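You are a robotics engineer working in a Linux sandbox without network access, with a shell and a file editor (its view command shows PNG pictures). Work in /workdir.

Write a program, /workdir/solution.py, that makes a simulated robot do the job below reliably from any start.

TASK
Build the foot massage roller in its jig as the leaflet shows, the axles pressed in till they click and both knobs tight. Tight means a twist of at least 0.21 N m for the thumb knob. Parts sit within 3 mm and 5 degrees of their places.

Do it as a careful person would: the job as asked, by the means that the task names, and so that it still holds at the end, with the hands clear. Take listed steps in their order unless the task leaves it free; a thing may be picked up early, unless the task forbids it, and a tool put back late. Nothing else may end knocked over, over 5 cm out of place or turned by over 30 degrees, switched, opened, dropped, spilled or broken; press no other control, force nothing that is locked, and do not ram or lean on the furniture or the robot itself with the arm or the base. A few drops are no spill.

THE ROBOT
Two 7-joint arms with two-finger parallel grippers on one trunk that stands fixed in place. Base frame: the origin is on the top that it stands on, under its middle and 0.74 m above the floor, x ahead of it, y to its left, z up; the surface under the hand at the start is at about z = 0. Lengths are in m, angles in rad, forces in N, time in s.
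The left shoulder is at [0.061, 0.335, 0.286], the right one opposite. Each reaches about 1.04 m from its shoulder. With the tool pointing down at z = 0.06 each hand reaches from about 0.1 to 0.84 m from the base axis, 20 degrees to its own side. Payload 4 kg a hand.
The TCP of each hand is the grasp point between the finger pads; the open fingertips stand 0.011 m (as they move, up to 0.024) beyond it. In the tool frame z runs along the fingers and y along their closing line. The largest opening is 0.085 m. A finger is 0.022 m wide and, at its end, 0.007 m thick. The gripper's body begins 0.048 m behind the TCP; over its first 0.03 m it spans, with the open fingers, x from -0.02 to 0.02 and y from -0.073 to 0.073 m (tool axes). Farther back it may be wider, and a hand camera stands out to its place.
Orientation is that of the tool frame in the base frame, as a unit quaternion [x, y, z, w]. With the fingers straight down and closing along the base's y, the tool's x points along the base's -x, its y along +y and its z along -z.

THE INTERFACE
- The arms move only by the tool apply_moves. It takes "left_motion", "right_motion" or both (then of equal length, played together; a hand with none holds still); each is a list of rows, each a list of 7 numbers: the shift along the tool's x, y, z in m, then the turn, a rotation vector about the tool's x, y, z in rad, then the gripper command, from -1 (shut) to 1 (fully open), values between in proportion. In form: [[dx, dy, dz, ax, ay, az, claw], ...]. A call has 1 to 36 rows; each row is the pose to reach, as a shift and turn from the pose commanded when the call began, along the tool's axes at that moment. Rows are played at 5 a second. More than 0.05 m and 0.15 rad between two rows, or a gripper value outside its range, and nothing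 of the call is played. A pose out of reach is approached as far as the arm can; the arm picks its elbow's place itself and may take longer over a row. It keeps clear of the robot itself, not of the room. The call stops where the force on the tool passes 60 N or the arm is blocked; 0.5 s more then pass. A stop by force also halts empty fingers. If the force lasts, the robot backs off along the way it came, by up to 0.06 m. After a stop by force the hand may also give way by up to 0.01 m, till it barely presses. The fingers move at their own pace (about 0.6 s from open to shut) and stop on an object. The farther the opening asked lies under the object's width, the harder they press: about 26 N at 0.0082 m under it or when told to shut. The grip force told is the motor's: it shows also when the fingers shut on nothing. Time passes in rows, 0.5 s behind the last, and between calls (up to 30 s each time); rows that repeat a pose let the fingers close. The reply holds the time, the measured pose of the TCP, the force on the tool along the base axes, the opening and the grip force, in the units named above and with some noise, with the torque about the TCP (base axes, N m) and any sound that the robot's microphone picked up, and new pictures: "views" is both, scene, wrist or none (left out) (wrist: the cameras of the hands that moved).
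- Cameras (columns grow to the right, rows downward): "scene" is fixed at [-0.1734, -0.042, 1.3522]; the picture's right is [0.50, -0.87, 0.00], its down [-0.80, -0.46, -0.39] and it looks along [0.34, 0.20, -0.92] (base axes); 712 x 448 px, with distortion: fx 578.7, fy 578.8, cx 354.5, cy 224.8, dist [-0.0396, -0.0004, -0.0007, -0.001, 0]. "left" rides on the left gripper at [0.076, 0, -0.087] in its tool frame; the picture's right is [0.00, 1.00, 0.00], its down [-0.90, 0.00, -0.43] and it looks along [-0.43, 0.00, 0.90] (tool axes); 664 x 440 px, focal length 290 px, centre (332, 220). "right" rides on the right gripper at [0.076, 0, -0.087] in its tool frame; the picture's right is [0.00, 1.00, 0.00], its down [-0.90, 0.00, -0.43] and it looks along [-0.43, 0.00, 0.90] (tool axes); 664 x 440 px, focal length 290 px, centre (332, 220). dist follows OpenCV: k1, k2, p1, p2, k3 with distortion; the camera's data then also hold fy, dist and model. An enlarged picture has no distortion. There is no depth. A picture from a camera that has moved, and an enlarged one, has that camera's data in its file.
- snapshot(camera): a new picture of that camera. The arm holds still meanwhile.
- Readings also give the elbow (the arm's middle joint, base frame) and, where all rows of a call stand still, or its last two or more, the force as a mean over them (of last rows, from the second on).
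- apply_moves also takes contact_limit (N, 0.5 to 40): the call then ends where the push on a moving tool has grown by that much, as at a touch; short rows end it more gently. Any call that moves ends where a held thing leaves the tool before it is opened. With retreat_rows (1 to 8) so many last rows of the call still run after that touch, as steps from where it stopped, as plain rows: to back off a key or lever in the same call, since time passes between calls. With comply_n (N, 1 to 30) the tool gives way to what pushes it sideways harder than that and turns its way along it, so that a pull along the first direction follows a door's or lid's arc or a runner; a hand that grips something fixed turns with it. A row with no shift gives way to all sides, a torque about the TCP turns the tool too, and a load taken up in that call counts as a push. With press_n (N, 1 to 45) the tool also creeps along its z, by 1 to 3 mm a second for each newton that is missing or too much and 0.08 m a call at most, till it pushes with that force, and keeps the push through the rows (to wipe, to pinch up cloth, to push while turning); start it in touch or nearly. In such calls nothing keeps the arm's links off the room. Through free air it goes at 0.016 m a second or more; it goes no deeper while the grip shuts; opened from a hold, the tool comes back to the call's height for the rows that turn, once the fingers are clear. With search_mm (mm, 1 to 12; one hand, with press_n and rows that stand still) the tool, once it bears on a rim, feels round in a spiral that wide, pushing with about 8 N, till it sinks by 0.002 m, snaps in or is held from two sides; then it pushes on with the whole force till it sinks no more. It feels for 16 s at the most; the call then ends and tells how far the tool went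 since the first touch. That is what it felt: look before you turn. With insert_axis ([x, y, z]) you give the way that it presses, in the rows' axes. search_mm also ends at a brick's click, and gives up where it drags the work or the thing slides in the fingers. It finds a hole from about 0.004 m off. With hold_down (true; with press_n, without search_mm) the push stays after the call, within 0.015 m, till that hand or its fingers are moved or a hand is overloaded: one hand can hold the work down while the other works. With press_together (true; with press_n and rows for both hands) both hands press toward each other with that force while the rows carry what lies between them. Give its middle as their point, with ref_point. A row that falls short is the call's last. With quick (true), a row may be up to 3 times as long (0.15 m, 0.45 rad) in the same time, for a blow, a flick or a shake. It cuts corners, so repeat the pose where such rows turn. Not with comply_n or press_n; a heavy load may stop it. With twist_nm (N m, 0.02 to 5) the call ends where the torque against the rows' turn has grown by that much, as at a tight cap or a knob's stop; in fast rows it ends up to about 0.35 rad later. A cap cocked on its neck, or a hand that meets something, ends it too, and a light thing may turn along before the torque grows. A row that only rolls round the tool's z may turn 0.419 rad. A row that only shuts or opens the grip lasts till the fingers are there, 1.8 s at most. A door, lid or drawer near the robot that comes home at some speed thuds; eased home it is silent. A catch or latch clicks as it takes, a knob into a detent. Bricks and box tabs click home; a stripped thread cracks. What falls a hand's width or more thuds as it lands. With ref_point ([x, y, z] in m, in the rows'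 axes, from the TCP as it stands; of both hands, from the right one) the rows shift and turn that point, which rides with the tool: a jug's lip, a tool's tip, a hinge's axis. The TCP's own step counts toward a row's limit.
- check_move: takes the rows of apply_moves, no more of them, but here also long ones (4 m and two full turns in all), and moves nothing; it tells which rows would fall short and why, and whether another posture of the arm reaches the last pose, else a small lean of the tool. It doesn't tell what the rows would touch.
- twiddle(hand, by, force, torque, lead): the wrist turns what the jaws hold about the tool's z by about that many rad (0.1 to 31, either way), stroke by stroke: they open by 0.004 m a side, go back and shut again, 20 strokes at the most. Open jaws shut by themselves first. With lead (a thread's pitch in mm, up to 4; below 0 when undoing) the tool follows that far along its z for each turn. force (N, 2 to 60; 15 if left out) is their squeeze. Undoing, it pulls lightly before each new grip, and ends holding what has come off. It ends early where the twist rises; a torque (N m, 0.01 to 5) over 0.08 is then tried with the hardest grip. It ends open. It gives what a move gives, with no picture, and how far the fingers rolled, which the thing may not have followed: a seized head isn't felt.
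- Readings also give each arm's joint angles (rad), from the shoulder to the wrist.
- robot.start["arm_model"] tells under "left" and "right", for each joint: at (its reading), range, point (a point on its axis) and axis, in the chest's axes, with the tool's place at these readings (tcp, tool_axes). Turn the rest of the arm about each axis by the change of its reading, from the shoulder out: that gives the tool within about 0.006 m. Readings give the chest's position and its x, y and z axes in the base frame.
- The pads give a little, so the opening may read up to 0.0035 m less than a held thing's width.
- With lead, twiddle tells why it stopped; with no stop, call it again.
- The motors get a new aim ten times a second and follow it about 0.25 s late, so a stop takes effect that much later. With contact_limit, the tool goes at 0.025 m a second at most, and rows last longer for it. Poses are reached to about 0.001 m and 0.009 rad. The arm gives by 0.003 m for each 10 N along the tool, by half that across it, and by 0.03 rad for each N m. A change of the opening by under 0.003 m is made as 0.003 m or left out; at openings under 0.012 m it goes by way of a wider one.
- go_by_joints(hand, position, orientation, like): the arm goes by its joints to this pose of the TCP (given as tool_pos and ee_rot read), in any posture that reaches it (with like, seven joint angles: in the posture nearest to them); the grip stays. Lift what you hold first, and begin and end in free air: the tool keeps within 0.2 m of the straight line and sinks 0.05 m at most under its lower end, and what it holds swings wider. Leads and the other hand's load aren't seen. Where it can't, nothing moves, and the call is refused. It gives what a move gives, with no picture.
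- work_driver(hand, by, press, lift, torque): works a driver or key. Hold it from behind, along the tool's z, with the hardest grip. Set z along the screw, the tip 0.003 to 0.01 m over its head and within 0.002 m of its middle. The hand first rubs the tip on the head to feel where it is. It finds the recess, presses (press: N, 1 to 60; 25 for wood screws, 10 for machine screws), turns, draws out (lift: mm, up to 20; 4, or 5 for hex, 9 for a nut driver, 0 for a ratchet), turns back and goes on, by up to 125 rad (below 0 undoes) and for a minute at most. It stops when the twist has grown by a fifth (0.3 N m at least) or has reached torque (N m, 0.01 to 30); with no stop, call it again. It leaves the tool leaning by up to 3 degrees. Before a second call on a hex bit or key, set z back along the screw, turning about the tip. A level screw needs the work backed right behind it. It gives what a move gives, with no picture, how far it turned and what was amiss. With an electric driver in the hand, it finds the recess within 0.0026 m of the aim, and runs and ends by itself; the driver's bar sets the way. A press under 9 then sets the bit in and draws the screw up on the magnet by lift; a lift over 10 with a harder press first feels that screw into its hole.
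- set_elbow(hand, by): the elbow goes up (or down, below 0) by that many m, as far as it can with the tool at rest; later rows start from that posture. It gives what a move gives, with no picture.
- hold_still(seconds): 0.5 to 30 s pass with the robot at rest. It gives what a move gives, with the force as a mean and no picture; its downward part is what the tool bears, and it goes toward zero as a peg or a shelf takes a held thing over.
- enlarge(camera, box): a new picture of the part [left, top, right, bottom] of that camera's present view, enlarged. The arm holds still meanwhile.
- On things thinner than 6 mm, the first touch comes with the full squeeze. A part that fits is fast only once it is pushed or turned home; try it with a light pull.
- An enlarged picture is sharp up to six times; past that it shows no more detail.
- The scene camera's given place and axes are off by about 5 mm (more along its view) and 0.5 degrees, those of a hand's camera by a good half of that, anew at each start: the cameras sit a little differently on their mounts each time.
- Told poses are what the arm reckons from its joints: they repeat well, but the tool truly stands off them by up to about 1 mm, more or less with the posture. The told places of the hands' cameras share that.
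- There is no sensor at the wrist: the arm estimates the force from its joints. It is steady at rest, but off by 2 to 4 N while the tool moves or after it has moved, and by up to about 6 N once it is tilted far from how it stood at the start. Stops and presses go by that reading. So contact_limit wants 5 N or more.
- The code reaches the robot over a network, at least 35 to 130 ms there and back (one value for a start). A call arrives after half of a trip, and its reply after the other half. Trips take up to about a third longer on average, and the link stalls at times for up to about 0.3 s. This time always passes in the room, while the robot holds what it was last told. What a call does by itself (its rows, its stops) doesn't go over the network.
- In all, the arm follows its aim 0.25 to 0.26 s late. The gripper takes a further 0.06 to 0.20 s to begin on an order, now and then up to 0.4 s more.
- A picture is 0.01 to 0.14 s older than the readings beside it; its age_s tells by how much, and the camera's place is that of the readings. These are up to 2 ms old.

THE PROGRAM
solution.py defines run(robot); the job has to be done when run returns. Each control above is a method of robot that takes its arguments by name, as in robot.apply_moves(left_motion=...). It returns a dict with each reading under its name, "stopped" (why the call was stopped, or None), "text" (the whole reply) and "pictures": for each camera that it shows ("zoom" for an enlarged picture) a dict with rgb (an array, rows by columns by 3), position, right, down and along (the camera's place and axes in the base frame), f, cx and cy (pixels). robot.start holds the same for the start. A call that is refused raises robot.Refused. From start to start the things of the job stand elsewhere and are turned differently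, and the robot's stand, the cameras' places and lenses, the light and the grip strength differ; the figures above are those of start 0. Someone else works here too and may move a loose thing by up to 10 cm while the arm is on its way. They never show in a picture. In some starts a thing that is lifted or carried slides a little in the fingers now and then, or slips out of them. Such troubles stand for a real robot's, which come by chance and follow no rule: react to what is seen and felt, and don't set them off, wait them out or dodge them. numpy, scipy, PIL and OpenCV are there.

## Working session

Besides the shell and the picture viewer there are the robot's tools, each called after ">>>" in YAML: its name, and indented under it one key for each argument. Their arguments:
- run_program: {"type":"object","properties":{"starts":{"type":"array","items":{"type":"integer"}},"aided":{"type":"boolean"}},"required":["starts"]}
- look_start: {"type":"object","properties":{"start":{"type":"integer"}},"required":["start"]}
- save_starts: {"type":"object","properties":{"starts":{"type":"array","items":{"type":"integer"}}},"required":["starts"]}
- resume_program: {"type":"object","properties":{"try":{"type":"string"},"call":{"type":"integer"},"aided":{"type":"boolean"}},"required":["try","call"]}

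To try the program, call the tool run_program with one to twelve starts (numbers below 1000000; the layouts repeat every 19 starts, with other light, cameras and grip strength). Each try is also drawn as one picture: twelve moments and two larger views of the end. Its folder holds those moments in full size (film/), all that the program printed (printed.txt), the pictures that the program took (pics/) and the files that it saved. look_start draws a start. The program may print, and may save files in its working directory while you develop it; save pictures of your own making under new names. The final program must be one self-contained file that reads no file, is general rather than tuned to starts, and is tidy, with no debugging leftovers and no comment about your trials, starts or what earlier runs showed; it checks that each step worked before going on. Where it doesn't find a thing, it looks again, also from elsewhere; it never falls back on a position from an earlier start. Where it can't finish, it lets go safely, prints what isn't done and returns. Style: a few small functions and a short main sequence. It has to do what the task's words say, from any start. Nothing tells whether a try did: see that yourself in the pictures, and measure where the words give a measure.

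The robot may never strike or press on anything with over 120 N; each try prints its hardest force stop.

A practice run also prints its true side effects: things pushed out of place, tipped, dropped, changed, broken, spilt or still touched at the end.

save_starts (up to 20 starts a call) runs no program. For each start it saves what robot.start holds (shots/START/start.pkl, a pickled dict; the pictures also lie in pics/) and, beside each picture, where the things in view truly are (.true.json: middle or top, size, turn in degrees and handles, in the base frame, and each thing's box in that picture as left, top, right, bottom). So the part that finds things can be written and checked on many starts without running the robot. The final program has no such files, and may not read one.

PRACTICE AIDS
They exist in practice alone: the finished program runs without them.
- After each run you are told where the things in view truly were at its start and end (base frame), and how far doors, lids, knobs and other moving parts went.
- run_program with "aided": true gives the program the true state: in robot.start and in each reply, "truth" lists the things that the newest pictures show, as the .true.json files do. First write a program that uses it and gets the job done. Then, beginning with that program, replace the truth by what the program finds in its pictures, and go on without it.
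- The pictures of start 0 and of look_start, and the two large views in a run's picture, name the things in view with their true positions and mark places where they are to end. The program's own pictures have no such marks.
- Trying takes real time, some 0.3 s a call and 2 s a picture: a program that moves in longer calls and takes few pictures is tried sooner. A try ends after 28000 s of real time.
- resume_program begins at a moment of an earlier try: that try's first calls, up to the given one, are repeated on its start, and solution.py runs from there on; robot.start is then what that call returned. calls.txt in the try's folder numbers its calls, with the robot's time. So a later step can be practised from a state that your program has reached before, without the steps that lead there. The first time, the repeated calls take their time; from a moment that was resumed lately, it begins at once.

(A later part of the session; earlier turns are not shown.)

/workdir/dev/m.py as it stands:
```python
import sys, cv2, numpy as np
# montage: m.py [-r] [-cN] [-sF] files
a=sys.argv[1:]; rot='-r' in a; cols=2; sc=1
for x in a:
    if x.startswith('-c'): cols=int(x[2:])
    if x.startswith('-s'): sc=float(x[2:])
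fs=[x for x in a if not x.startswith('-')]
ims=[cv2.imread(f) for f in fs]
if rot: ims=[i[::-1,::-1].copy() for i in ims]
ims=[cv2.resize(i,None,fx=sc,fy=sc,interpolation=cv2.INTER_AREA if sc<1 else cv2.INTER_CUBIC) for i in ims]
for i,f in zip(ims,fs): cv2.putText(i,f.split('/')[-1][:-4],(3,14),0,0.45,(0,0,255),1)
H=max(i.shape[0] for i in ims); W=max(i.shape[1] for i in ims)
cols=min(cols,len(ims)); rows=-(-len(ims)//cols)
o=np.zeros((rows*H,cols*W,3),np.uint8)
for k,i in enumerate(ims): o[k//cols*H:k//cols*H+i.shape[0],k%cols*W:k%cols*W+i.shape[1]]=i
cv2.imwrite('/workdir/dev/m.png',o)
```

>>> run_program:
  starts: [2]
  aided: true

```text
start 2: the program ran to its end; ended at 20 s after 15 calls; force stops 0; side effects: none; picture: runs/004_start2/film.png
truly, at the start (base frame, m): side panel middle [0.367, 0.238, 0.034], turned -90.0 degrees; dark studded roller middle [0.433, 0.473, 0.032], turned -128.0 degrees; pale studded roller middle [0.192, 0.482, 0.032], turned -90.0 degrees; dark ribbed roller middle [0.321, 0.474, 0.027], turned 28.0 degrees; pale ribbed roller middle [0.272, 0.414, 0.027], turned -90.0 degrees; pale ribbed roller middle [0.324, 0.532, 0.027], turned -82.0 degrees; dark ribbed roller middle [0.222, 0.566, 0.027], turned -108.0 degrees; pale studded roller middle [0.326, 0.612, 0.032], turned -32.0 degrees; dark studded roller middle [0.125, 0.408, 0.018], turned 158.0 degrees; pale studded roller middle [0.401, 0.612, 0.032], turned -47.0 degrees; spacer sleeve middle [0.362, 0.018, 0.069], turned -90.0 degrees; spacer sleeve middle [0.362, -0.062, 0.069], turned -90.0 degrees; roller axle middle [0.277, 0.038, 0.085], turned -90.0 degrees; roller axle middle [0.277, -0.027, 0.085], turned -90.0 degrees; roller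 axle middle [0.277, -0.092, 0.085], turned -90.0 degrees; thumb knob middle [0.114, -0.07, 0.011], turned 58.0 degrees
truly, at the end (base frame, m): side panel middle [0.367, 0.238, 0.034], turned -90.0 degrees; dark studded roller middle [0.433, 0.473, 0.032], turned -128.0 degrees; pale studded roller middle [0.192, 0.482, 0.032], turned -90.0 degrees; dark ribbed roller middle [0.321, 0.474, 0.027], turned 28.0 degrees; pale ribbed roller middle [0.272, 0.414, 0.027], turned -90.0 degrees; pale ribbed roller middle [0.324, 0.532, 0.027], turned -82.0 degrees; dark ribbed roller middle [0.222, 0.566, 0.027], turned -108.0 degrees; pale studded roller middle [0.326, 0.612, 0.032], turned -32.0 degrees; dark studded roller middle [0.125, 0.408, 0.018], turned 158.0 degrees; pale studded roller middle [0.401, 0.612, 0.032], turned -47.0 degrees; spacer sleeve middle [0.362, 0.018, 0.069], turned -90.0 degrees; spacer sleeve middle [0.362, -0.062, 0.069], turned -90.0 degrees; roller axle middle [0.277, 0.038, 0.085], turned -90.0 degrees; roller axle middle [0.277, -0.027, 0.085], turned -90.0 degrees; roller axle middle [0.277, -0.092, 0.085], turned -90.0 degrees; thumb knob middle [0.114, -0.07, 0.011], turned 58.0 degrees
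03 times; it has an f, cx and cy of its own
[{'name': 'side panel', 'centre': [0.367, 0.238, 0.034], 'size': [0.224, 0.052, 0.016], 'yaw': -90.0, 'tilt': 0, 'foot_top_z': [0.026, 0.042]}, {'name': 'dark studded roller', 'centre': [0.433, 0.473, 0.032], 'size': [0.036, 0.034, 0.035], 'yaw': -128.0, 'tilt': 0, 'foot_top_z': [0.014, 0.05]}, {'name': 'pale studded roller', 'centre': [0.192, 0.482, 0.032], 'size': [0.036, 0.034, 0.035], 'yaw': -90.0, 'tilt': 0, 'foot_top_z': [0.014, 0.05]}, {'name': 'dark ribbed roller', 'centre': [0.321, 0.474, 0.027], 'size': [0.036, 0.034, 0.027], 'yaw': 28.0, 'tilt': 0, 'foot_top_z': [0.014, 0.041]}, {'name': 'pale ribbed roller', 'centre': [0.272, 0.414, 0.027], 'size': [0.036, 0.034, 0.027], 'yaw': -90.0, 'tilt': 0, 'foot_top_z': [0.014, 0.041]}, {'name': 'pale ribbed roller', 'centre': [0.324, 0.532, 0.027], 'size': [0.036, 0.034, 0.027], 'yaw': -82.0, 'tilt': 0, 'foot_top_z': [0.014, 0.041]}, {'name': 'dark ribbed roller', 'centre': [0.222, 0.566, 0.027], 'size': [0.036, 0.034, 0.027], 'yaw': -108.0, 'tilt': 0, 'foot_top_z': [0.014, 0.041]}, {'name': 'pale studded roller', 'centre': [0.326, 0.612, 0.032], 'size': [0.036, 0.034, 0.035], 'yaw': -32.0, 'tilt': 0, 'foot_top_z': [0.014, 0.05]}, {'name': 'dark studded roller', 'centre': [0.125, 0.408, 0.018], 'size': [0.036, 0.034, 0.035], 'yaw': 158.0, 'tilt': 0, 'foot_top_z': [0.0, 0.036]}, {'name': 'pale studded roller', 'centre': [0.401, 0.612, 0.032], 'size': [0.036, 0.034, 0.035], 'yaw': -47.0, 'tilt': 0, 'foot_top_z': [0.014, 0.05]}, {'name': 'spacer sleeve', 'centre': [0.362, 0.018, 0.069], 'size': [0.02, 0.02, 0.11], 'yaw': -90.0, 'tilt': 0, 'foot_top_z': [0.014, 0.124]}, {'name': 'spacer sleeve', 'centre': [0.362, -0.062, 0.069], 'size': [0.02, 0.02, 0.11], 'yaw': -90.0, 'tilt': 0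, 'foot_top_z': [0.014, 0.124]}, {'name': 'roller axle', 'centre': [0.277, 0.038, 0.085], 'size': [0.016, 0.016, 0.132], 'yaw': -90.0, 'tilt': 0, 'foot_top_z': [0.019, 0.151]}, {'name': 'roller axle', 'centre': [0.277, -0.027, 0.085], 'size': [0.016, 0.016, 0.132], 'yaw': -90.0, 'tilt': 0, 'foot_top_z': [0.019, 0.151]}, {'name': 'roller axle', 'centre': [0.277, -0.092, 0.085], 'size': [0.016, 0.016, 0.132], 'yaw': -90.0, 'tilt': 0, 'foot_top_z': [0.019, 0.151]}, {'name': 'thumb knob', 'centre': [0.114, -0.07, 0.011], 'size': [0.03, 0.03, 0.022], 'yaw': 58.0, 'tilt': 180, 'foot_top_z': [0.0, 0.022]}]
4.99 times; it has an f, cx and cy of its own
2.00 times; it has an f, cx and cy of its own
```

```bash
cd /workdir; python3 dev/m.py -r runs/004_start2/pics/*_zoom.png; ls runs/004_start2/pics/*png
```

```text
runs/004_start2/pics/000_left.png
runs/004_start2/pics/000_right.png
runs/004_start2/pics/000_scene.png
runs/004_start2/pics/002_right.png
runs/004_start2/pics/003_zoom.png
runs/004_start2/pics/006_right.png
runs/004_start2/pics/007_zoom.png
runs/004_start2/pics/008_zoom.png
runs/004_start2/pics/009_right.png
runs/004_start2/pics/010_zoom.png
runs/004_start2/pics/012_right.png
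runs/004_start2/pics/014_zoom.png
runs/004_start2/pics/016_left.png
runs/004_start2/pics/018_zoom.png
```

View /workdir/dev/m.png

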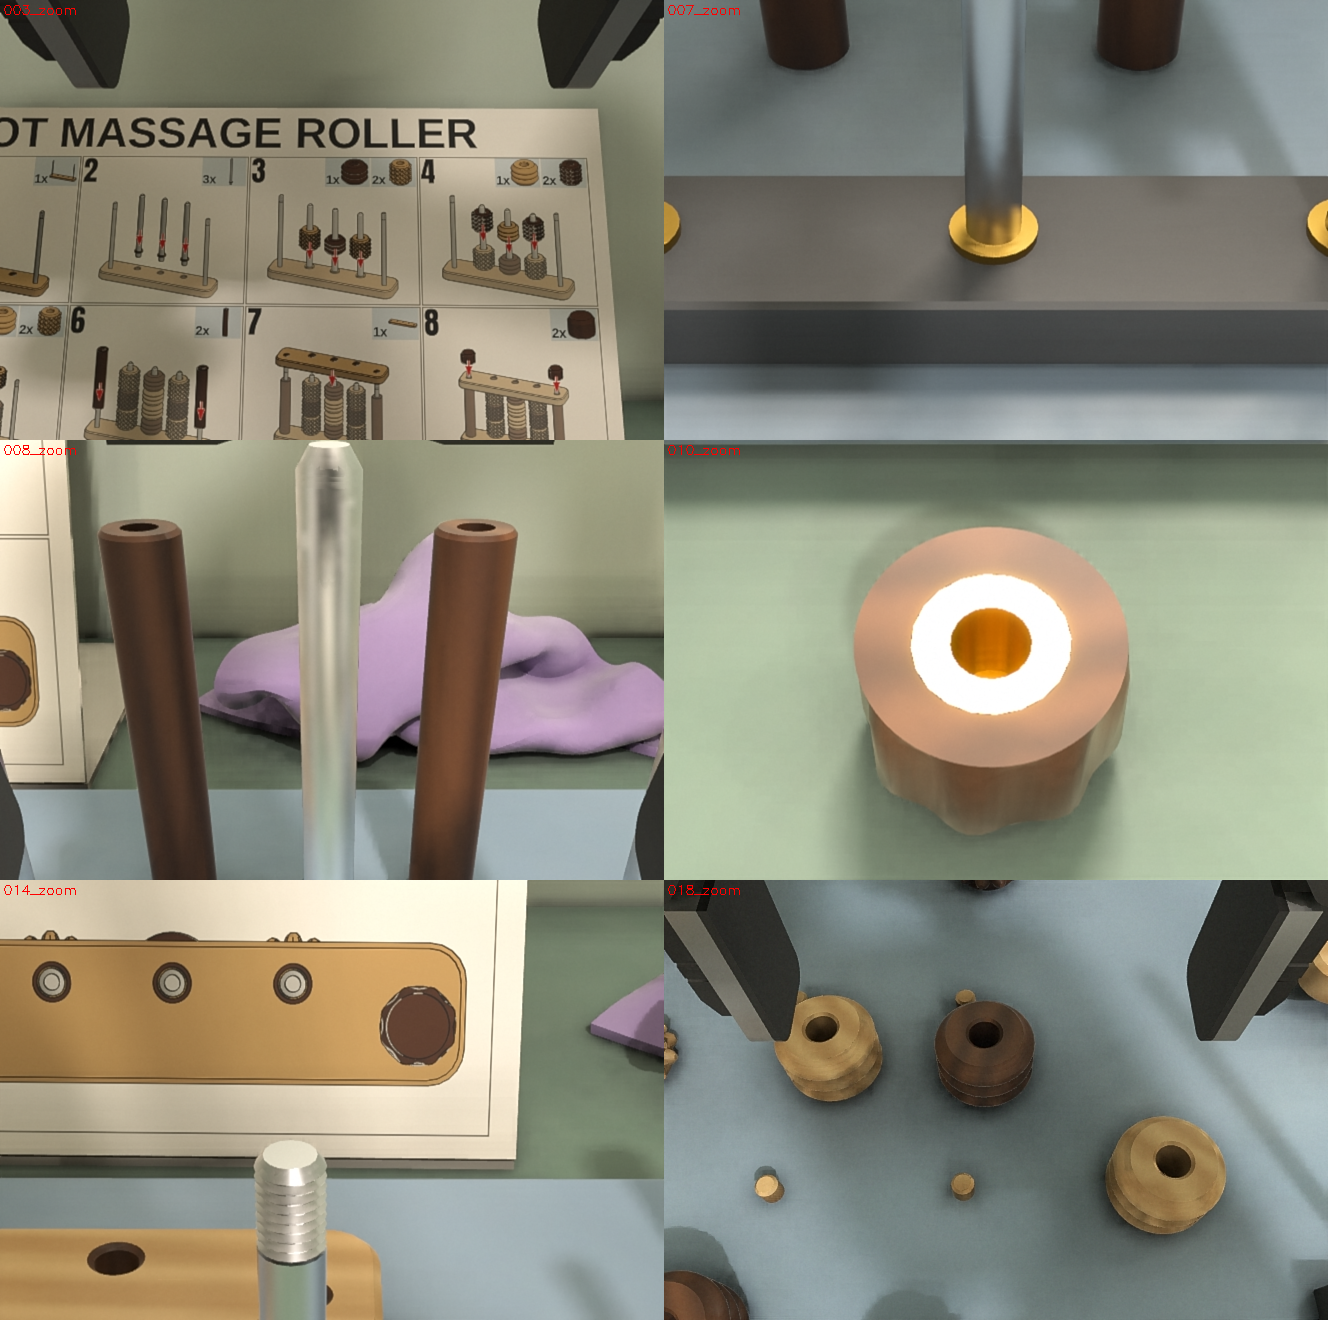

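```bash
cd /workdir; cat > dev/base.py <<'E'
import numpy as np, cv2, pickle, time
from scipy.spatial.transform import Rotation as Rot
UP=np.array([0,0,1.0])
def wrap(a): return (a+np.pi)%(2*np.pi)-np.pi
def tool(heading,lean=0.0): return Rot.from_euler('ZYX',[heading,lean,np.pi])
def swing(a,b):
    c=np.cross(a,b); n=np.linalg.norm(c)
    return c/max(n,1e-9)*np.arctan2(n,np.dot(a,b))
def split(R):
    s=swing(-UP,R.apply(UP)); x=(Rot.from_rotvec(-s)*R).apply([1,0,0])
    return np.arctan2(x[1],x[0]),s
class Arm:
    def __init__(s, robot, side):
        s.r=robot; s.side=side; s.sign=1 if side=='left' else -1
        s.base=np.array([0.06,0.33*s.sign,0.286]); s.upd(robot.start); s.claw=1.0 if s.gap>0.08 else (-1 if robot.start[side+'_gripper_force']>3 else s.gap/0.0425-1)
    def upd(s,o):
        s.o=o; s.p=np.array(o[s.side+'_tool_pos']); s.R=Rot.from_quat(o[s.side+'_ee_rot'])
        s.gap=o[s.side+'_finger_gap']; s.F=np.array(o[s.side+'_wrist_force']); s.q=np.array(o[s.side+'_joint angles']); return o
    def say(s,tag):
        o=s.o
        extra=[l for l in o['text'].split('\n') if not l.startswith(('left_','right_','chest','time','left joints','right joints'))]
        print(tag,'t',o['time'],s.side[0],np.round(s.p*1000,1),'sw',np.round(split(s.R)[1][:2],3),'F',s.F,'M',o[s.side+'_moment'],'gap',s.gap,o[s.side+'_gripper_force'],extra)
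    def rows(s,poses):
        return [[*map(float,s.R.inv().apply(p-s.p)),*map(float,(s.R.inv()*R).as_rotvec()),float(s.claw)] for p,R in poses]
    def play(s,poses,**kw):
        for k in range(0,len(poses),36):
            o=s.upd(s.r.apply_moves(**{s.side+'_motion':s.rows(poses[k:k+36])},**kw))
        return o
    def line(s,p,R=None,step=0.03,hold=0,**kw):
        p=np.array(p,float); R=s.R if R is None else R
        a=(s.R.inv()*R).as_rotvec()
        n=int(max(1,np.ceil(np.linalg.norm(p-s.p)/step),np.ceil(np.linalg.norm(a)/0.13)))
        P=[(s.p+(p-s.p)*k/n,s.R*Rot.from_rotvec(a*k/n)) for k in range(1,n+1)]
        return s.play(P+P[-1:]*hold,**kw)
    def polar(s,p,R,roll=None):
        h,sw=split(R); d=p-s.base; w=d-0.31*R.apply(UP); az=np.arctan2(w[1],w[0])
        rl=wrap(h-az) if roll is None else roll+wrap(h-az-roll)
        return np.array([np.arctan2(d[1],d[0]),np.hypot(*d[:2]),p[2],az+rl,*sw])
    def arc(s,p,R):
        a=s.polar(s.p,s.R,-s.sign*s.q[6]); b=s.polar(np.array(p,float),R); d=b-a
        n=int(np.ceil(max(1,np.linalg.norm([d[0]*max(a[1],b[1]),d[1],d[2]])/0.044,(abs(d[3])+np.linalg.norm(d[4:]))/0.135)))
        P=[]
        for k in range(1,n+1):
            v=a+d*k/n
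            P.append((np.array([s.base[0]+v[1]*np.cos(v[0]),s.base[1]+v[1]*np.sin(v[0]),v[2]]),Rot.from_rotvec(v[4:])*tool(v[3])))
        return P
    def go(s,p,R,hold=0,**kw):
        P=s.arc(p,R); return s.play(P+P[-1:]*hold,**kw)
    def grip(s,w,n=1):
        s.claw=float(np.clip(w/0.0425-1,-1,1)); return s.play([(s.p,s.R)]*n)
    def snap(s,P=None,k=1):
        if P is None: o=s.r.snapshot(camera=s.side); c=o['pictures'][s.side]
        else:
            d=Rot.from_euler('y',-0.4451).inv().apply(s.R.inv().apply(np.array(P)-s.p)-[0.076,0,-0.087])
            u,v=332+290*d[1]/d[2],220-290*d[0]/d[2]; w,h=332/k,220/k
            u=np.clip(u,w,664-w); v=np.clip(v,h,440-h)
            o=s.r.enlarge(camera=s.side,box=[int(u-w),int(v-h),int(u+w),int(v+h)]); c=o['pictures']['zoom']
        c=dict(c); c.update(p=s.p,q=s.R.as_quat(),side=s.side,gap=s.gap,truth=o.get('truth'),keys=list(o.keys()))
        return c
D=np.radians
E
cat dev/base.py > solution.py; cat >> solution.py <<'E'
def run(robot):
    L=Arm(robot,'left'); R=Arm(robot,'right')
    pan=[t for t in robot.start['truth'] if t['name']=='side panel'][0]['centre']
    c=np.array([pan[0]-0.06,pan[1],0])
    V=[]
    print(robot.check_move(left_motion=L.rows([(np.array([0.2,0.4,0.2]),L.R),(np.array([0.2,0.4,0.03]),L.R)])))
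    print(robot.check_move(left_motion=L.rows([(np.array([0.4,0.5,0.2]),L.R)])))
    L.go([0.2,0.65,0.35],tool(D(90))); L.say('park')
    for A in (R,L):
        az=np.arctan2(*(c-A.base)[1::-1])
        for roll,z in ((150,0.24),(90,0.3),(30,0.22),(-30,0.3),(-90,0.22),(-150,0.3)):
            h=az+D(roll); T=tool(h); p=c+[0,0,z]+0.01*T.apply([1,0,0])
            print('want',np.round(p*1000,1))
            A.go(p,T); A.say('arr')
            A.upd(robot.hold_still(seconds=0.5)); A.say('hold')
            A.upd(robot.hold_still(seconds=1)); A.say('hold')
            A.line(p,T); A.say('fix')
            o=A.line(p,T,views='wrist',hold=2); A.say('fix')
            v=dict(o['pictures'][A.side]); v.update(p=A.p,q=A.R.as_quat(),side=A.side); V.append(v)
            V.append(A.snap(c+[0,0,0.04],1.7))
        A.go([0.25,0.6*A.sign,0.35],tool(D(60*A.sign))); A.say('park')
    print(V[-1]['keys'])
    pickle.dump(V,open('views.pkl','wb'))
    print('.'*3000)
E
```

```text
(no output)
```

>>> run_program:
  starts: [9]
  aided: true

```text
start 9: the program ran to its end; ended at 99 s after 77 calls; force stops 0; side effects: none; picture: runs/005_start9/film.png
truly, at the start (base frame, m): side panel middle [0.417, 0.188, 0.034], turned -90.0 degrees; dark studded roller middle [0.383, 0.552, 0.032], turned 104.0 degrees; pale studded roller middle [0.298, 0.498, 0.032], turned -89.0 degrees; dark ribbed roller middle [0.491, 0.454, 0.027], turned -59.0 degrees; pale ribbed roller middle [0.15, 0.348, 0.013], turned -153.0 degrees; pale ribbed roller middle [0.366, 0.475, 0.027], turned -64.0 degrees; dark ribbed roller middle [0.162, 0.453, 0.013], turned -121.0 degrees; pale studded roller middle [0.322, 0.568, 0.032], turned -90.0 degrees; dark studded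 roller middle [0.242, 0.364, 0.032], turned -90.0 degrees; pale studded roller middle [0.349, 0.418, 0.032], turned 176.0 degrees; spacer sleeve middle [0.412, -0.032, 0.069], turned -90.0 degrees; spacer sleeve middle [0.412, -0.112, 0.069], turned -90.0 degrees; roller axle middle [0.327, -0.012, 0.085], turned -90.0 degrees; roller axle middle [0.327, -0.077, 0.085], turned -90.0 degrees; roller axle middle [0.327, -0.142, 0.085], turned -90.0 degrees; thumb knob middle [0.259, -0.124, 0.025], turned 11.0 degrees
truly, at the end (base frame, m): side panel middle [0.417, 0.188, 0.034], turned -90.0 degrees; pale studded roller middle [0.161, 0.516, 0.018], turned -36.0 degrees; dark studded roller middle [0.383, 0.552, 0.032], turned 104.0 degrees; pale studded roller middle [0.298, 0.498, 0.032], turned -89.0 degrees; dark ribbed roller middle [0.491, 0.454, 0.027], turned -59.0 degrees; pale ribbed roller middle [0.15, 0.348, 0.013], turned -153.0 degrees; pale ribbed roller middle [0.366, 0.475, 0.027], turned -64.0 degrees; dark ribbed roller middle [0.162, 0.453, 0.013], turned -121.0 degrees; pale studded roller middle [0.322, 0.568, 0.032], turned -90.0 degrees; dark studded roller middle [0.242, 0.364, 0.032], turned -90.0 degrees; pale studded roller middle [0.349, 0.418, 0.032], turned 176.0 degrees; spacer sleeve middle [0.412, -0.032, 0.069], turned -90.0 degrees; spacer sleeve middle [0.412, -0.112, 0.069], turned -90.0 degrees; roller axle middle [0.327, -0.012, 0.085], turned -90.0 degrees; roller axle middle [0.327, -0.077, 0.085], turned -90.0 degrees; roller axle middle [0.327, -0.142, 0.085], turned -90.0 degrees
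................................................................................................................................................................................................................................................................................................................................................................................................................................................................................................................................................................................................................................................................................................................................................................................................................................................................................................................................................................................................................................................................................................................................................................................................................................................................................................................................................................................................................................................................................................................................................................................................................................................................................................................................................................................................................................................................................................................................................................................................................................................................................................................................................................................................................................................................................................................................................................................................................................................................................................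...................................................................................................
```

```bash
cd /workdir; ls runs/005_start9; head -2 runs/005_start9/printed.txt | cut -c1-1200;  sed -n '3,22p;41,58p' runs/005_start9/printed.txt | sed 's/ M .*gap/ /'; tail -2 runs/005_start9/printed.txt | head -1
```

```text
calls.txt
film
film.png
pics
printed.txt
solution.py
views.pkl
{'stopped': None, 'text': 'left hand would fall short: row 2 (row 2: joint 4 at its end (1 is at the shoulder); short by 0.125 m and 0.0 rad; no clear posture reaches the last pose from here; it does with the tool turned by [-0.192, 0.192, 0.0] rad about the base axes)', 'left hand would fall short': 'row 2 (row 2: joint 4 at its end (1 is at the shoulder); short by 0.125 m and 0.0 rad; no clear posture reaches the last pose from here; it does with the tool turned by [-0.192, 0.192, 0.0] rad about the base axes)', 'truth': [{'name': 'side panel', 'centre': [0.417, 0.188, 0.034], 'size': [0.224, 0.052, 0.016], 'yaw': -90.0, 'tilt': 0, 'foot_top_z': [0.026, 0.042]}, {'name': 'dark studded roller', 'centre': [0.383, 0.552, 0.032], 'size': [0.036, 0.034, 0.035], 'yaw': 104.0, 'tilt': 0, 'foot_top_z': [0.014, 0.05]}, {'name': 'pale studded roller', 'centre': [0.298, 0.498, 0.032], 'size': [0.036, 0.034, 0.035], 'yaw': -89.0, 'tilt': 0, 'foot_top_z': [0.014, 0.05]}, {'name': 'dark ribbed roller', 'centre': [0.491, 0.454, 0.027], 'size': [0.036, 0.034, 0.027], 'yaw': -59.0, 'tilt': 0, 'foot_top_z': [0.014, 0.041]}, {'name': 'pale ribbed roller', 'centre': [0.15, 0.348, 0.013], 'size': [0.
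{'stopped': None, 'text': 'every row is in reach', 'every row is in reach': '', 'truth': [{'name': 'side panel', 'centre': [0.417, 0.188, 0.034], 'size': [0.224, 0.052, 0.016], 'yaw': -90.0, 'tilt': 0, 'foot_top_z': [0.026, 0.042]}, {'name': 'dark studded roller', 'centre': [0.383, 0.552, 0.032], 'size': [0.036, 0.034, 0.035], 'yaw': 104.0, 'tilt': 0, 'foot_top_z': [0.014, 0.05]}, {'name': 'pale studded roller', 'centre': [0.298, 0.498, 0.032], 'size': [0.036, 0.034, 0.035], 'yaw': -89.0, 'tilt': 0, 'foot_top_z': [0.014, 0.05]}, {'name': 'dark ribbed roller', 'centre': [0.491, 0.454, 0.027], 'size': [0.036, 0.034, 0.027], 'yaw': -59.0, 'tilt': 0, 'foot_top_z': [0.014, 0.041]}, {'name': 'pale ribbed roller', 'centre': [0.15, 0.348, 0.013], 'size': [0.036, 0.034, 0.027], 'yaw': -153.0, 'tilt': 0, 'foot_top_z': [0.0, 0.027]}, {'name': 'pale ribbed roller', 'centre': [0.366, 0.475, 0.027], 'size': [0.036, 0.034, 0.027], 'yaw': -64.0, 'tilt': 0, 'foot_top_z': [0.014, 0.041]}, {'name': 'dark ribbed roller', 'centre': [0.162, 0.453, 0.013], 'size': [0.036, 0.034, 0.027], 'yaw': -121.0, 'tilt': 0, 'foot_top_z': [0.0, 0.027]}, {'name': 'pale studded roller', 'centre': [0.322, 0.568, 0.032],
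park t 3.1 l [199.8 649.7 350.3] sw [ 0.001 -0.004] F [ 3.9 -0.3  0.8]  0.0853 0.0 []
want [348.4 183.  240. ]
arr t 4.9 r [348.8 183.3 239.2] sw [-0.002 -0.001] F [ 0.7 -0.9 -0.2]  0.0853 0.1 []
hold t 5.9 r [349.1 182.9 239.7] sw [-0.002 -0.001] F [ 0.6 -1.7 -0.1]  0.0853 0.1 []
hold t 7.4 r [349.1 183.  239.6] sw [-0.002 -0.001] F [ 0.5 -1.4  0. ]  0.0853 0.1 []
fix t 8.2 r [347.4 183.4 240.6] sw [-0.002 -0.001] F [ 1.6 -2.3 -2.9]  0.0853 0.1 []
fix t 9.3 r [348.8 183.1 239.3] sw [-0.002 -0.001] F [-1.5 -1.8 -2.5]  0.0853 0.0 []
want [348.3 193.  300. ]
arr t 11.6 r [348.1 192.2 300.2] sw [0.003 0.003] F [ 1.1 -2.   0.2]  0.0853 0.0 []
hold t 12.6 r [348.5 191.9 300.5] sw [0.003 0.003] F [ 1.1 -2.3 -0.2]  0.0853 0.0 []
hold t 14.1 r [348.5 191.9 300.4] sw [0.003 0.003] F [ 1.1 -2.3 -0.3]  0.0853 0.0 []
fix t 14.9 r [348.  192.7 300.4] sw [0.003 0.003] F [ 0.1 -2.6 -1.2]  0.0853 0.0 []
fix t 16.0 r [348.8 193.5 299.3] sw [ 0.002 -0.009] F [ 1.2 -1.8  1.3]  0.0853 0.1 []
want [357. 198. 220.]
arr t 18.3 r [355.9 198.1 219.8] sw [-0.006  0.006] F [ 1.6 -1.8 -0.4]  0.0853 0.0 []
hold t 19.3 r [356.  198.2 220.3] sw [-0.006  0.006] F [ 1.5 -1.9 -0.3]  0.0853 0.1 []
hold t 20.9 r [356.  198.2 220.2] sw [-0.006  0.006] F [ 1.4 -1.8 -0.2]  0.0853 0.0 []
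fix t 21.6 r [357.6 198.  220.6] sw [ 0.001 -0.001] F [-0.2  0.1 -0.2]  0.0853 0.1 []
fix t 22.8 r [356.4 197.3 219.3] sw [ 0.    -0.003] F [ 1.3 -2.9 -2.8]  0.0853 0.0 []
want [365.6 193.  300. ]
want [351.3 196.2 240. ]
arr t 53.1 l [353.1 197.1 239.9] sw [-0.004  0.002] F [ 0.9  0.3 -0.4]  0.0853 0.1 []
hold t 54.1 l [353.  197.1 239.8] sw [-0.004  0.002] F [ 1.   0.4 -0.4]  0.0853 0.1 []
hold t 55.7 l [353.  197.1 239.8] sw [-0.004  0.002] F [ 1.   0.4 -0.4]  0.0853 0.0 []
fix t 56.4 l [351.3 196.  239.8] sw [-0.004  0.002] F [ 1.7  0.1 -0.3]  0.0853 0.0 []
fix t 58.3 l [350.7 195.9 239.9] sw [ 0.009 -0.   ] F [ 2.2  0.6 -0.2]  0.0853 0.1 []
want [361.3 197.  300. ]
arr t 60.6 l [361.5 198.  300.2] sw [ 0. -0.] F [ 2.2 -1.  -0.9]  0.0853 0.1 []
hold t 61.6 l [361.4 198.  299.9] sw [ 0.003 -0.001] F [ 2.2 -1.1 -0.9]  0.0853 0.1 []
hold t 63.1 l [361.4 198.  299.9] sw [ 0.003 -0.001] F [ 2.2 -1.1 -0.9]  0.0853 0.0 []
fix t 63.9 l [360.9 196.7 299.8] sw [ 0.003 -0.001] F [ 2.3 -0.5 -0.4]  0.0853 0.0 []
fix t 65.0 l [362.1 197.1 300.5] sw [-0.011  0.002] F [ 2.1 -0.2  0. ]  0.0853 0.1 []
want [367.  188.8 220. ]
arr t 67.3 l [366.9 189.2 219.5] sw [0.004 0.   ] F [ 1.1 -0.7  0.4]  0.0853 0.0 []
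hold t 68.3 l [366.9 189.  219.8] sw [0.004 0.   ] F [ 1.2 -0.3  0.5]  0.0853 0.1 []
hold t 69.9 l [366.9 189.  219.7] sw [0.004 0.   ] F [ 1.1 -0.3  0.4]  0.0853 0.1 []
fix t 70.6 l [366.9 189.  219.7] sw [0.004 0.   ] F [ 1.2 -0.3  0.5]  0.0853 0.0 []
fix t 71.8 l [366.6 188.7 220.5] sw [-0.006 -0.006] F [ 1.  -0.5 -0.4]  0.0853 0.1 []
['stopped', 'text', '1.70 times; it has an f, cx and cy of its own', 'truth', 'pictures']
```

```bash
cd /workdir; cat > dev/cal.py <<'E'
import pickle, numpy as np, cv2, sys
from scipy.spatial.transform import Rotation as Rot
from scipy.optimize import least_squares
V=pickle.load(open('runs/005_start9/views.pkl','rb'))
def Rc(v): return np.array([v['right'],v['down'],v['along']]).T
for v in V[:3]+V[-2:]:
    R=Rot.from_quat(v['q']); print(np.round(R.inv().apply(v['position']-v['p']),4), np.round((R.inv()*Rot.from_matrix(Rc(v))).as_matrix(),4).tolist(),v['f'],v['cx'],v['cy'],v['rgb'].shape)
ims=[v['rgb'][:,:,::-1] for v in V[1:8:2]]
cv2.imwrite('dev/m.png',np.vstack([np.hstack([cv2.resize(i,(664,440)) for i in ims[k:k+2]]) for k in (0,2)]))
E
python3 dev/cal.py
```

```text
[ 0.0758 -0.0001 -0.0862] [[-0.0006, -0.9023, -0.4311], [1.0, -0.0003, -0.0009], [0.0007, -0.4311, 0.9023]] 289.8 332.0 220.0 (440, 664, 3)
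[ 0.0758 -0.0001 -0.0862] [[-0.0006, -0.9023, -0.4311], [1.0, -0.0003, -0.0009], [0.0007, -0.4311, 0.9023]] 492.3 332.0 297.3 (440, 664, 3)
[ 0.0761  0.0006 -0.0861] [[0.0016, -0.9021, -0.4316], [1.0, 0.0019, -0.0003], [0.0011, -0.4316, 0.9021]] 289.8 332.0 220.0 (440, 664, 3)
[ 0.0766 -0.0002 -0.0868] [[0.0017, -0.9024, -0.431], [1.0, 0.0024, -0.0011], [0.0021, -0.431, 0.9024]] 289.8 332.0 220.0 (440, 664, 3)
[ 0.0766 -0.0002 -0.0868] [[0.0018, -0.9024, -0.431], [1.0, 0.0025, -0.0011], [0.0021, -0.431, 0.9024]] 492.1 332.8 321.0 (440, 664, 3)
```

View /workdir/dev/m.png

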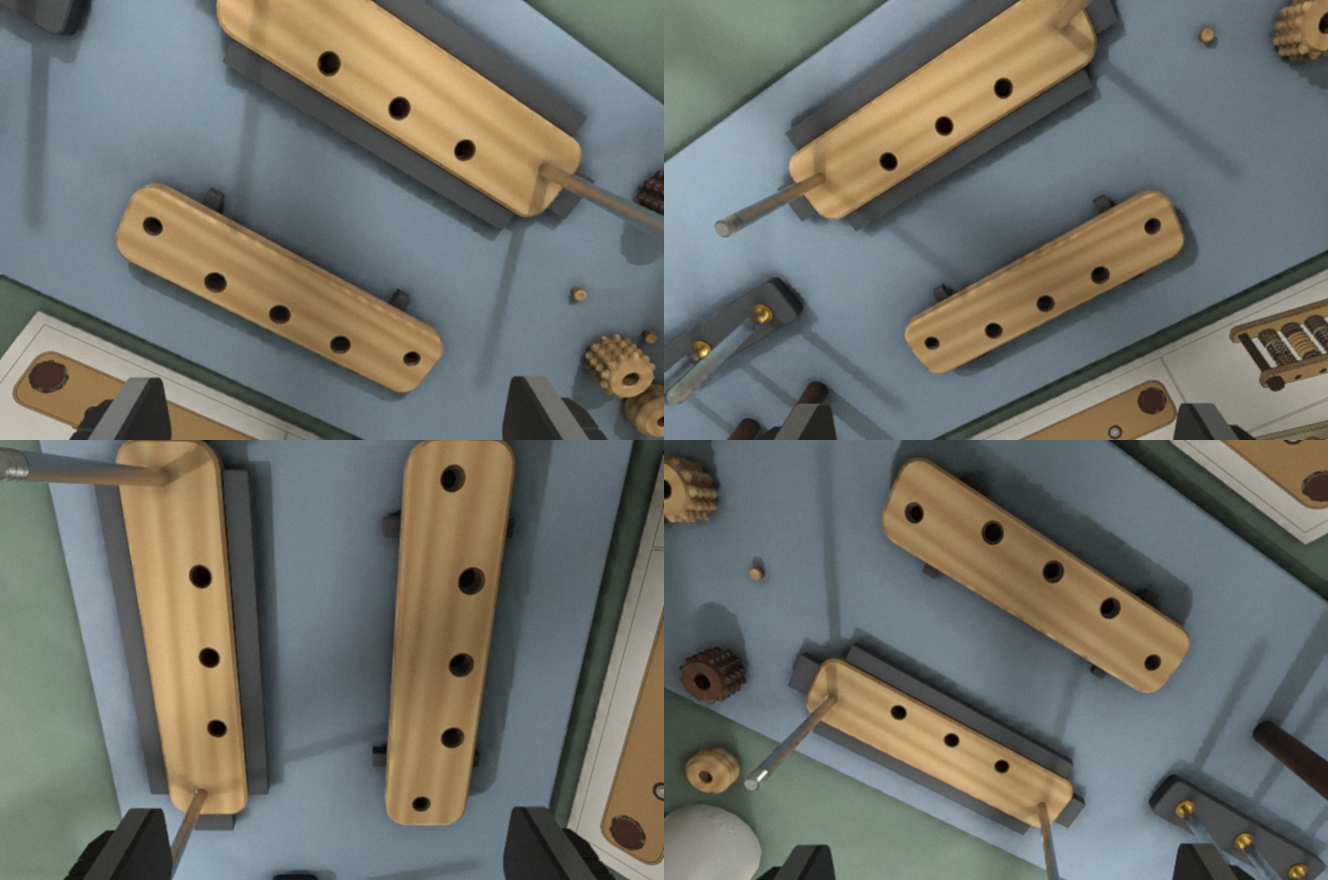

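```bash
cd /workdir; cat > dev/cal.py <<'E'
import pickle, numpy as np, cv2, sys
from scipy.spatial.transform import Rotation as Rot
from scipy.optimize import least_squares
from scipy import ndimage as ni
np.set_printoptions(suppress=True,linewidth=200)
V=pickle.load(open('runs/005_start9/views.pkl','rb'))
def Rc(v): return np.array([v['right'],v['down'],v['along']]).T
def proj(v,P,m):
    R=Rc(v); c=v['position']+R@m[:3]; R=R@Rot.from_rotvec(m[3:6]).as_matrix()
    d=(P-c)@R; return d[...,:2]/d[...,2:]*v['f']*(1+m[6])+[v['cx'],v['cy']]+m[7]
def holes(v):
    r=cv2.GaussianBlur(v['rgb'][...,0].astype(np.float32),(0,0),0.6)
    k=int(v['f']*0.075)|1
    bg=cv2.morphologyEx(r,cv2.MORPH_CLOSE,cv2.getStructuringElement(cv2.MORPH_ELLIPSE,(k,k)))
    lab,n=ni.label(r<0.6*bg); out=[]
    w=np.clip((0.8-r/bg)/0.4,0,1)
    for i,s in enumerate(ni.find_objects(lab),1):
        m=lab==i
        if 15<m.sum()<k*k: out.append(ni.center_of_mass(w*ni.binary_dilation(m))[::-1])
    return np.array(out)
P0=np.array([[0.413,0.188-0.094,0.042],[0.413,0.188+0.094,0.042]]+[[0.428,0.188+d,0.042] for d in(-0.046,0,0.046)]+[[0.298,0.188+d,0.036] for d in(-0.046,0,0.046)])
res={}
for side in ('right','left'):
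    W=[v for v in V if v['side']==side]; Hs=[holes(v) for v in W]
    for free in (6,8):
        m=np.zeros(8); m[7]=-0.5; P=P0.copy()
        for tol in (0.06,0.015,0.004):
            obs=[]
            for v,H in zip(W,Hs):
                u=proj(v,P,m); d=np.linalg.norm(u[:,None]-H[None],axis=2); ok=d.min(1)<tol*v['f']
                obs.append((v,ok,H[d.argmin(1)][ok]))
            def f(x):
                mm=m.copy(); mm[:free]=x[:free]
                return np.concatenate([((proj(v,x[free:].reshape(-1,3)[ok],mm)-h)/v['f']*300).ravel() for v,ok,h in obs])
            r=least_squares(f,np.r_[m[:free],P.ravel()],loss='soft_l1'); m[:free]=r.x[:free]; P=r.x[free:].reshape(-1,3)
        print(side,free,len(r.fun)//2,'rms',np.sqrt(np.mean(r.fun**2)).round(3),np.round(m[:7]*1000,2),m[7].round(2)); print(np.round(P*1000,1).tolist())
        if free==6: res[side]=m.copy()
pickle.dump(res,open('dev/cal9.pkl','wb'))
E
python3 dev/cal.py
```

```text
right 6 96 rms 0.075 [  4.88  14.79 -35.91  -2.82 -29.34  60.64   0.  ] -0.5
[[407.9, 90.8, 78.6], [419.7, 278.2, 78.4], [426.0, 137.7, 78.5], [428.9, 183.6, 78.4], [431.6, 229.4, 78.3], [281.4, 146.7, 66.5], [284.2, 192.6, 66.4], [287.2, 238.5, 66.3]]
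right 8 96 rms 0.07 [  6.92  15.41 -37.05  -2.06 -39.35  81.43   4.06] -0.53
[[405.5, 89.9, 79.4], [421.6, 276.6, 79.2], [424.7, 136.2, 79.4], [428.6, 182.0, 79.3], [432.4, 227.6, 79.2], [280.7, 148.6, 67.4], [284.6, 194.3, 67.3], [288.6, 240.0, 67.2]]
left 6 96 rms 0.101 [-11.    -2.05  -2.32   1.83  26.16 -64.72   0.  ] -0.5
[[418.5, 97.6, 45.9], [406.1, 285.0, 45.6], [430.4, 146.5, 45.8], [427.3, 192.4, 45.7], [424.2, 238.1, 45.6], [285.8, 136.8, 33.9], [282.8, 182.7, 33.8], [279.8, 228.5, 33.8]]
left 8 96 rms 0.093 [-10.52  -3.18  -0.03   0.59  23.67 -59.66  -5.74] -0.54
[[418.2, 97.0, 44.1], [406.7, 285.0, 43.9], [430.5, 145.9, 44.0], [427.6, 192.0, 43.9], [424.7, 237.9, 43.8], [285.3, 137.0, 32.1], [282.5, 183.1, 32.0], [279.7, 229.1, 32.0]]
```

```bash
cd /workdir; python3 - <<'E'
s=open('dev/cal.py').read()
s=s.replace("0.298,0.188+d,0.036","0.283,0.188+d,0.030").replace("for v,ok,h in obs])","for v,ok,h in obs]+[(x[free:].reshape(-1,3)[:5,2]-0.042)*2000,x[3:6]*20,[(x[free]-x[free+3])*1000]])").replace("in (6,8)","in (6,)")
s+='''
# rectified views at chosen heights
def rect(v,m,c,z,half,n=200):
    g=np.linspace(half,-half,n); X,Y=np.meshgrid(c[0]+g,c[1]+g,indexing='ij')
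    u=proj(v,np.stack([X,Y,X*0+z],-1),m).astype(np.float32)
    im=cv2.remap(v['rgb'],u[...,0],u[...,1],cv2.INTER_CUBIC)[:,:,::-1].copy()
    cv2.circle(im,(n//2,n//2),2,(0,0,255),-1); return im
rows=[]
for c,z in (((0.268,0.094),0.166),((0.327,-0.012),0.032),((0.327,-0.012),0.151),((0.412,-0.032),0.124)):
    rows.append(np.hstack([rect(v,res[v['side']],c,z,0.02,160) for v in [V[0],V[2],V[3],V[4],V[6],V[10],V[14],V[18]]]))
cv2.imwrite('dev/m.png',np.vstack(rows))
'''
open('dev/cal.py','w').write(s)
E
python3 dev/cal.py
```

```text
right 6 100 rms 0.109 [-0.53 -0.26 -3.5  -0.39 -2.89  3.7   0.  ] -0.5
[[414.0, 93.8, 42.0], [414.0, 282.0, 42.0], [429.1, 141.9, 42.0], [429.1, 188.0, 42.0], [428.9, 233.9, 42.0], [284.0, 141.8, 29.9], [284.0, 187.9, 29.9], [284.0, 233.9, 29.8]]
left 6 100 rms 0.122 [-5.1  -4.1   0.25  1.76 -2.22 -5.14  0.  ] -0.5
[[412.6, 93.6, 42.0], [412.5, 281.7, 42.0], [427.7, 141.6, 42.0], [427.7, 187.7, 42.0], [427.5, 233.7, 42.0], [282.5, 141.5, 30.2], [282.5, 187.6, 30.1], [282.5, 233.6, 30.1]]
```

View /workdir/dev/m.png

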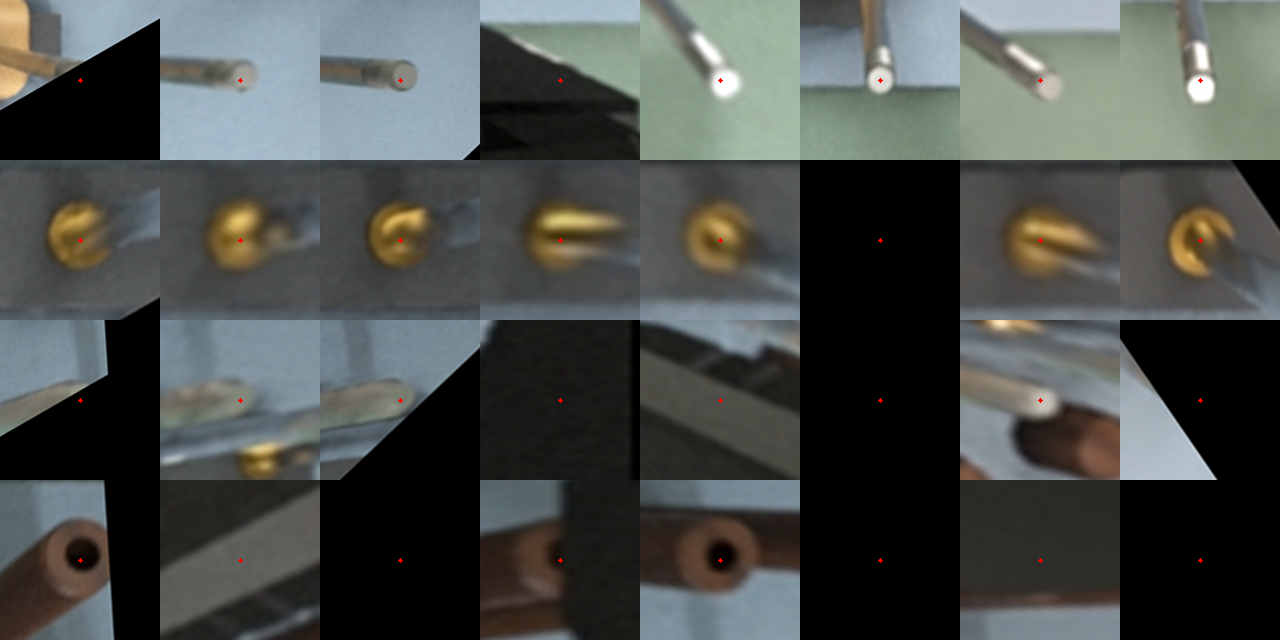

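```bash
cd /workdir; cat >> dev/base.py <<'E'
def settle(A,p,T,tol=0.0006):
    p=np.array(p,float)
    for i in range(4):
        if np.linalg.norm((A.p-p)[:2])<tol: break
        A.line(A.p+0.7*(p-A.p),T)
def pick(A,p,T,w,up):
    p=np.array(p,float); z=T.apply(UP)
    A.claw=w/0.0425-1
    q=p-0.08*z
    A.go([q[0],q[1],max(0.22,q[2])],T); A.line(q,T); A.line(p,T,step=0.02); settle(A,p,T); A.say(' at')
    A.grip(0); A.say(' grip')
    A.line(p+[0,0,0.025],T,step=0.01); A.say(' lift')
    A.line([p[0],p[1],up],T); A.say(' up')
E
cat dev/base.py > solution.py; cat >> solution.py <<'E'
def run(robot):
    L=Arm(robot,'left'); R=Arm(robot,'right'); tr=robot.start['truth']
    get=lambda n:[np.array(t['centre']) for t in tr if t['name']==n]
    pan=get('side panel')[0]; J=np.array([pan[0]-0.145,pan[1],0.030])
    L.go([0.2,0.65,0.35],tool(D(90)))
    T=tool(D(90)); A=R
    for k,a in enumerate(sorted(get('roller axle'),key=lambda a:-a[1])):
        print('axle',k)
        pick(A,[a[0]+0.0005,a[1],0.125],T,0.04,0.29)
        h=J+[0.011+0.0005,0.046*(1-k),0.106]
        A.go([h[0],h[1],0.29],T); A.line(h+[0,0,0.02],T,views='wrist'); A.line(h+[0,0,0.003],T); settle(A,h+[0,0,0.003],T); A.say(' over')
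        A.play([(A.p,A.R)]*5,press_n=30,search_mm=4); A.say(' pressed')
        A.grip(0.04); A.say(' open')
        A.line([h[0],h[1],0.22],T,views='wrist'); print([t for t in A.o['truth'] if 'axle' in t['name']])
    R.go([0.25,-0.4,0.3],tool(0))
    A=L
    for name,k in (('pale studded',1),('dark ribbed',0),('pale studded',-1),('dark studded',1),('pale ribbed',0)):
        c=max([c for c in get(name+' roller') if abs(c[1]-J[1])>0.1],key=lambda c:c[0]); print(name,c)
        T=tool(D(90))
        pick(A,c+[0,0,0.012],T,0.06,0.22)
        h=J+[0.011,0.046*k,0]; h[2]=0.15+(c[2]-0.014)+0.012
        T=tool(D(-90))
        A.go([h[0],h[1],0.22],T,views='wrist'); A.line(h+[0,0,0.004],T); settle(A,h+[0,0,0.004],T); A.say(' over')
        A.line([h[0],h[1],0.112],T,contact_limit=8); A.say(' down')
        A.grip(0.05); A.say(' open')
        A.line([h[0],h[1],0.22],T,views='both'); tr=A.o['truth']; print([t['centre'] for t in tr if name in t['name']])
    print(' '*3000)
E
```

```text
(no output)
```

>>> run_program:
  starts: [16]
  aided: true

```text
start 16: the program ran to its end; ended at 243 s after 98 calls; force stops 0; side effects: none; picture: runs/006_start16/film.png
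truly, at the start (base frame, m): side panel middle [0.417, -0.012, 0.034], turned -90.0 degrees; pale studded roller middle [0.148, 0.28, 0.018], turned -126.0 degrees; dark studded roller middle [0.481, 0.231, 0.032], turned 88.0 degrees; pale studded roller middle [0.298, 0.243, 0.032], turned -175.0 degrees; dark ribbed roller middle [0.489, 0.29, 0.027], turned 0.0 degrees; pale ribbed roller middle [0.322, 0.164, 0.027], turned -90.0 degrees; pale ribbed roller middle [0.372, 0.239, 0.027], turned 99.0 degrees; dark ribbed roller middle [0.226, 0.216, 0.027], turned 105.0 degrees; pale studded roller middle [0.331, 0.323, 0.032], turned 44.0 degrees; dark studded roller middle [0.242, 0.164, 0.032], turned -90.0 degrees; pale studded roller middle [0.473, 0.368, 0.032], turned -100.0 degrees; spacer sleeve middle [0.412, -0.232, 0.069], turned -90.0 degrees; spacer sleeve middle [0.412, -0.312, 0.069], turned -90.0 degrees; roller axle middle [0.327, -0.212, 0.085], turned -90.0 degrees; roller axle middle [0.327, -0.277, 0.085], turned -90.0 degrees; roller axle middle [0.327, -0.342, 0.085], turned -90.0 degrees
truly, at the end (base frame, m): side panel middle [0.417, -0.012, 0.034], turned -90.0 degrees; pale studded roller middle [0.148, 0.28, 0.018], turned -126.0 degrees; dark studded roller middle [0.282, 0.034, 0.087], turned -90.0 degrees; pale studded roller middle [0.298, 0.243, 0.032], turned -175.0 degrees; dark ribbed roller middle [0.282, -0.013, 0.047], turned 176.0 degrees; pale ribbed roller middle [0.322, 0.164, 0.027], turned -90.0 degrees; pale ribbed roller middle [0.282, -0.012, 0.073], turned -89.0 degrees; dark ribbed roller middle [0.226, 0.216, 0.027], turned 105.0 degrees; pale studded roller middle [0.408, 0.328, 0.032], turned 45.0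 degrees; dark studded roller middle [0.242, 0.164, 0.032], turned -90.0 degrees; pale studded roller middle [0.283, 0.034, 0.051], turned 83.0 degrees; spacer sleeve middle [0.412, -0.232, 0.069], turned -90.0 degrees; spacer sleeve middle [0.412, -0.312, 0.069], turned -90.0 degrees; roller axle middle [0.282, 0.034, 0.086], turned -70.0 degrees; roller axle middle [0.282, -0.012, 0.086], turned -74.0 degrees; roller axle middle [0.282, -0.058, 0.085], turned -76.0 degrees
```

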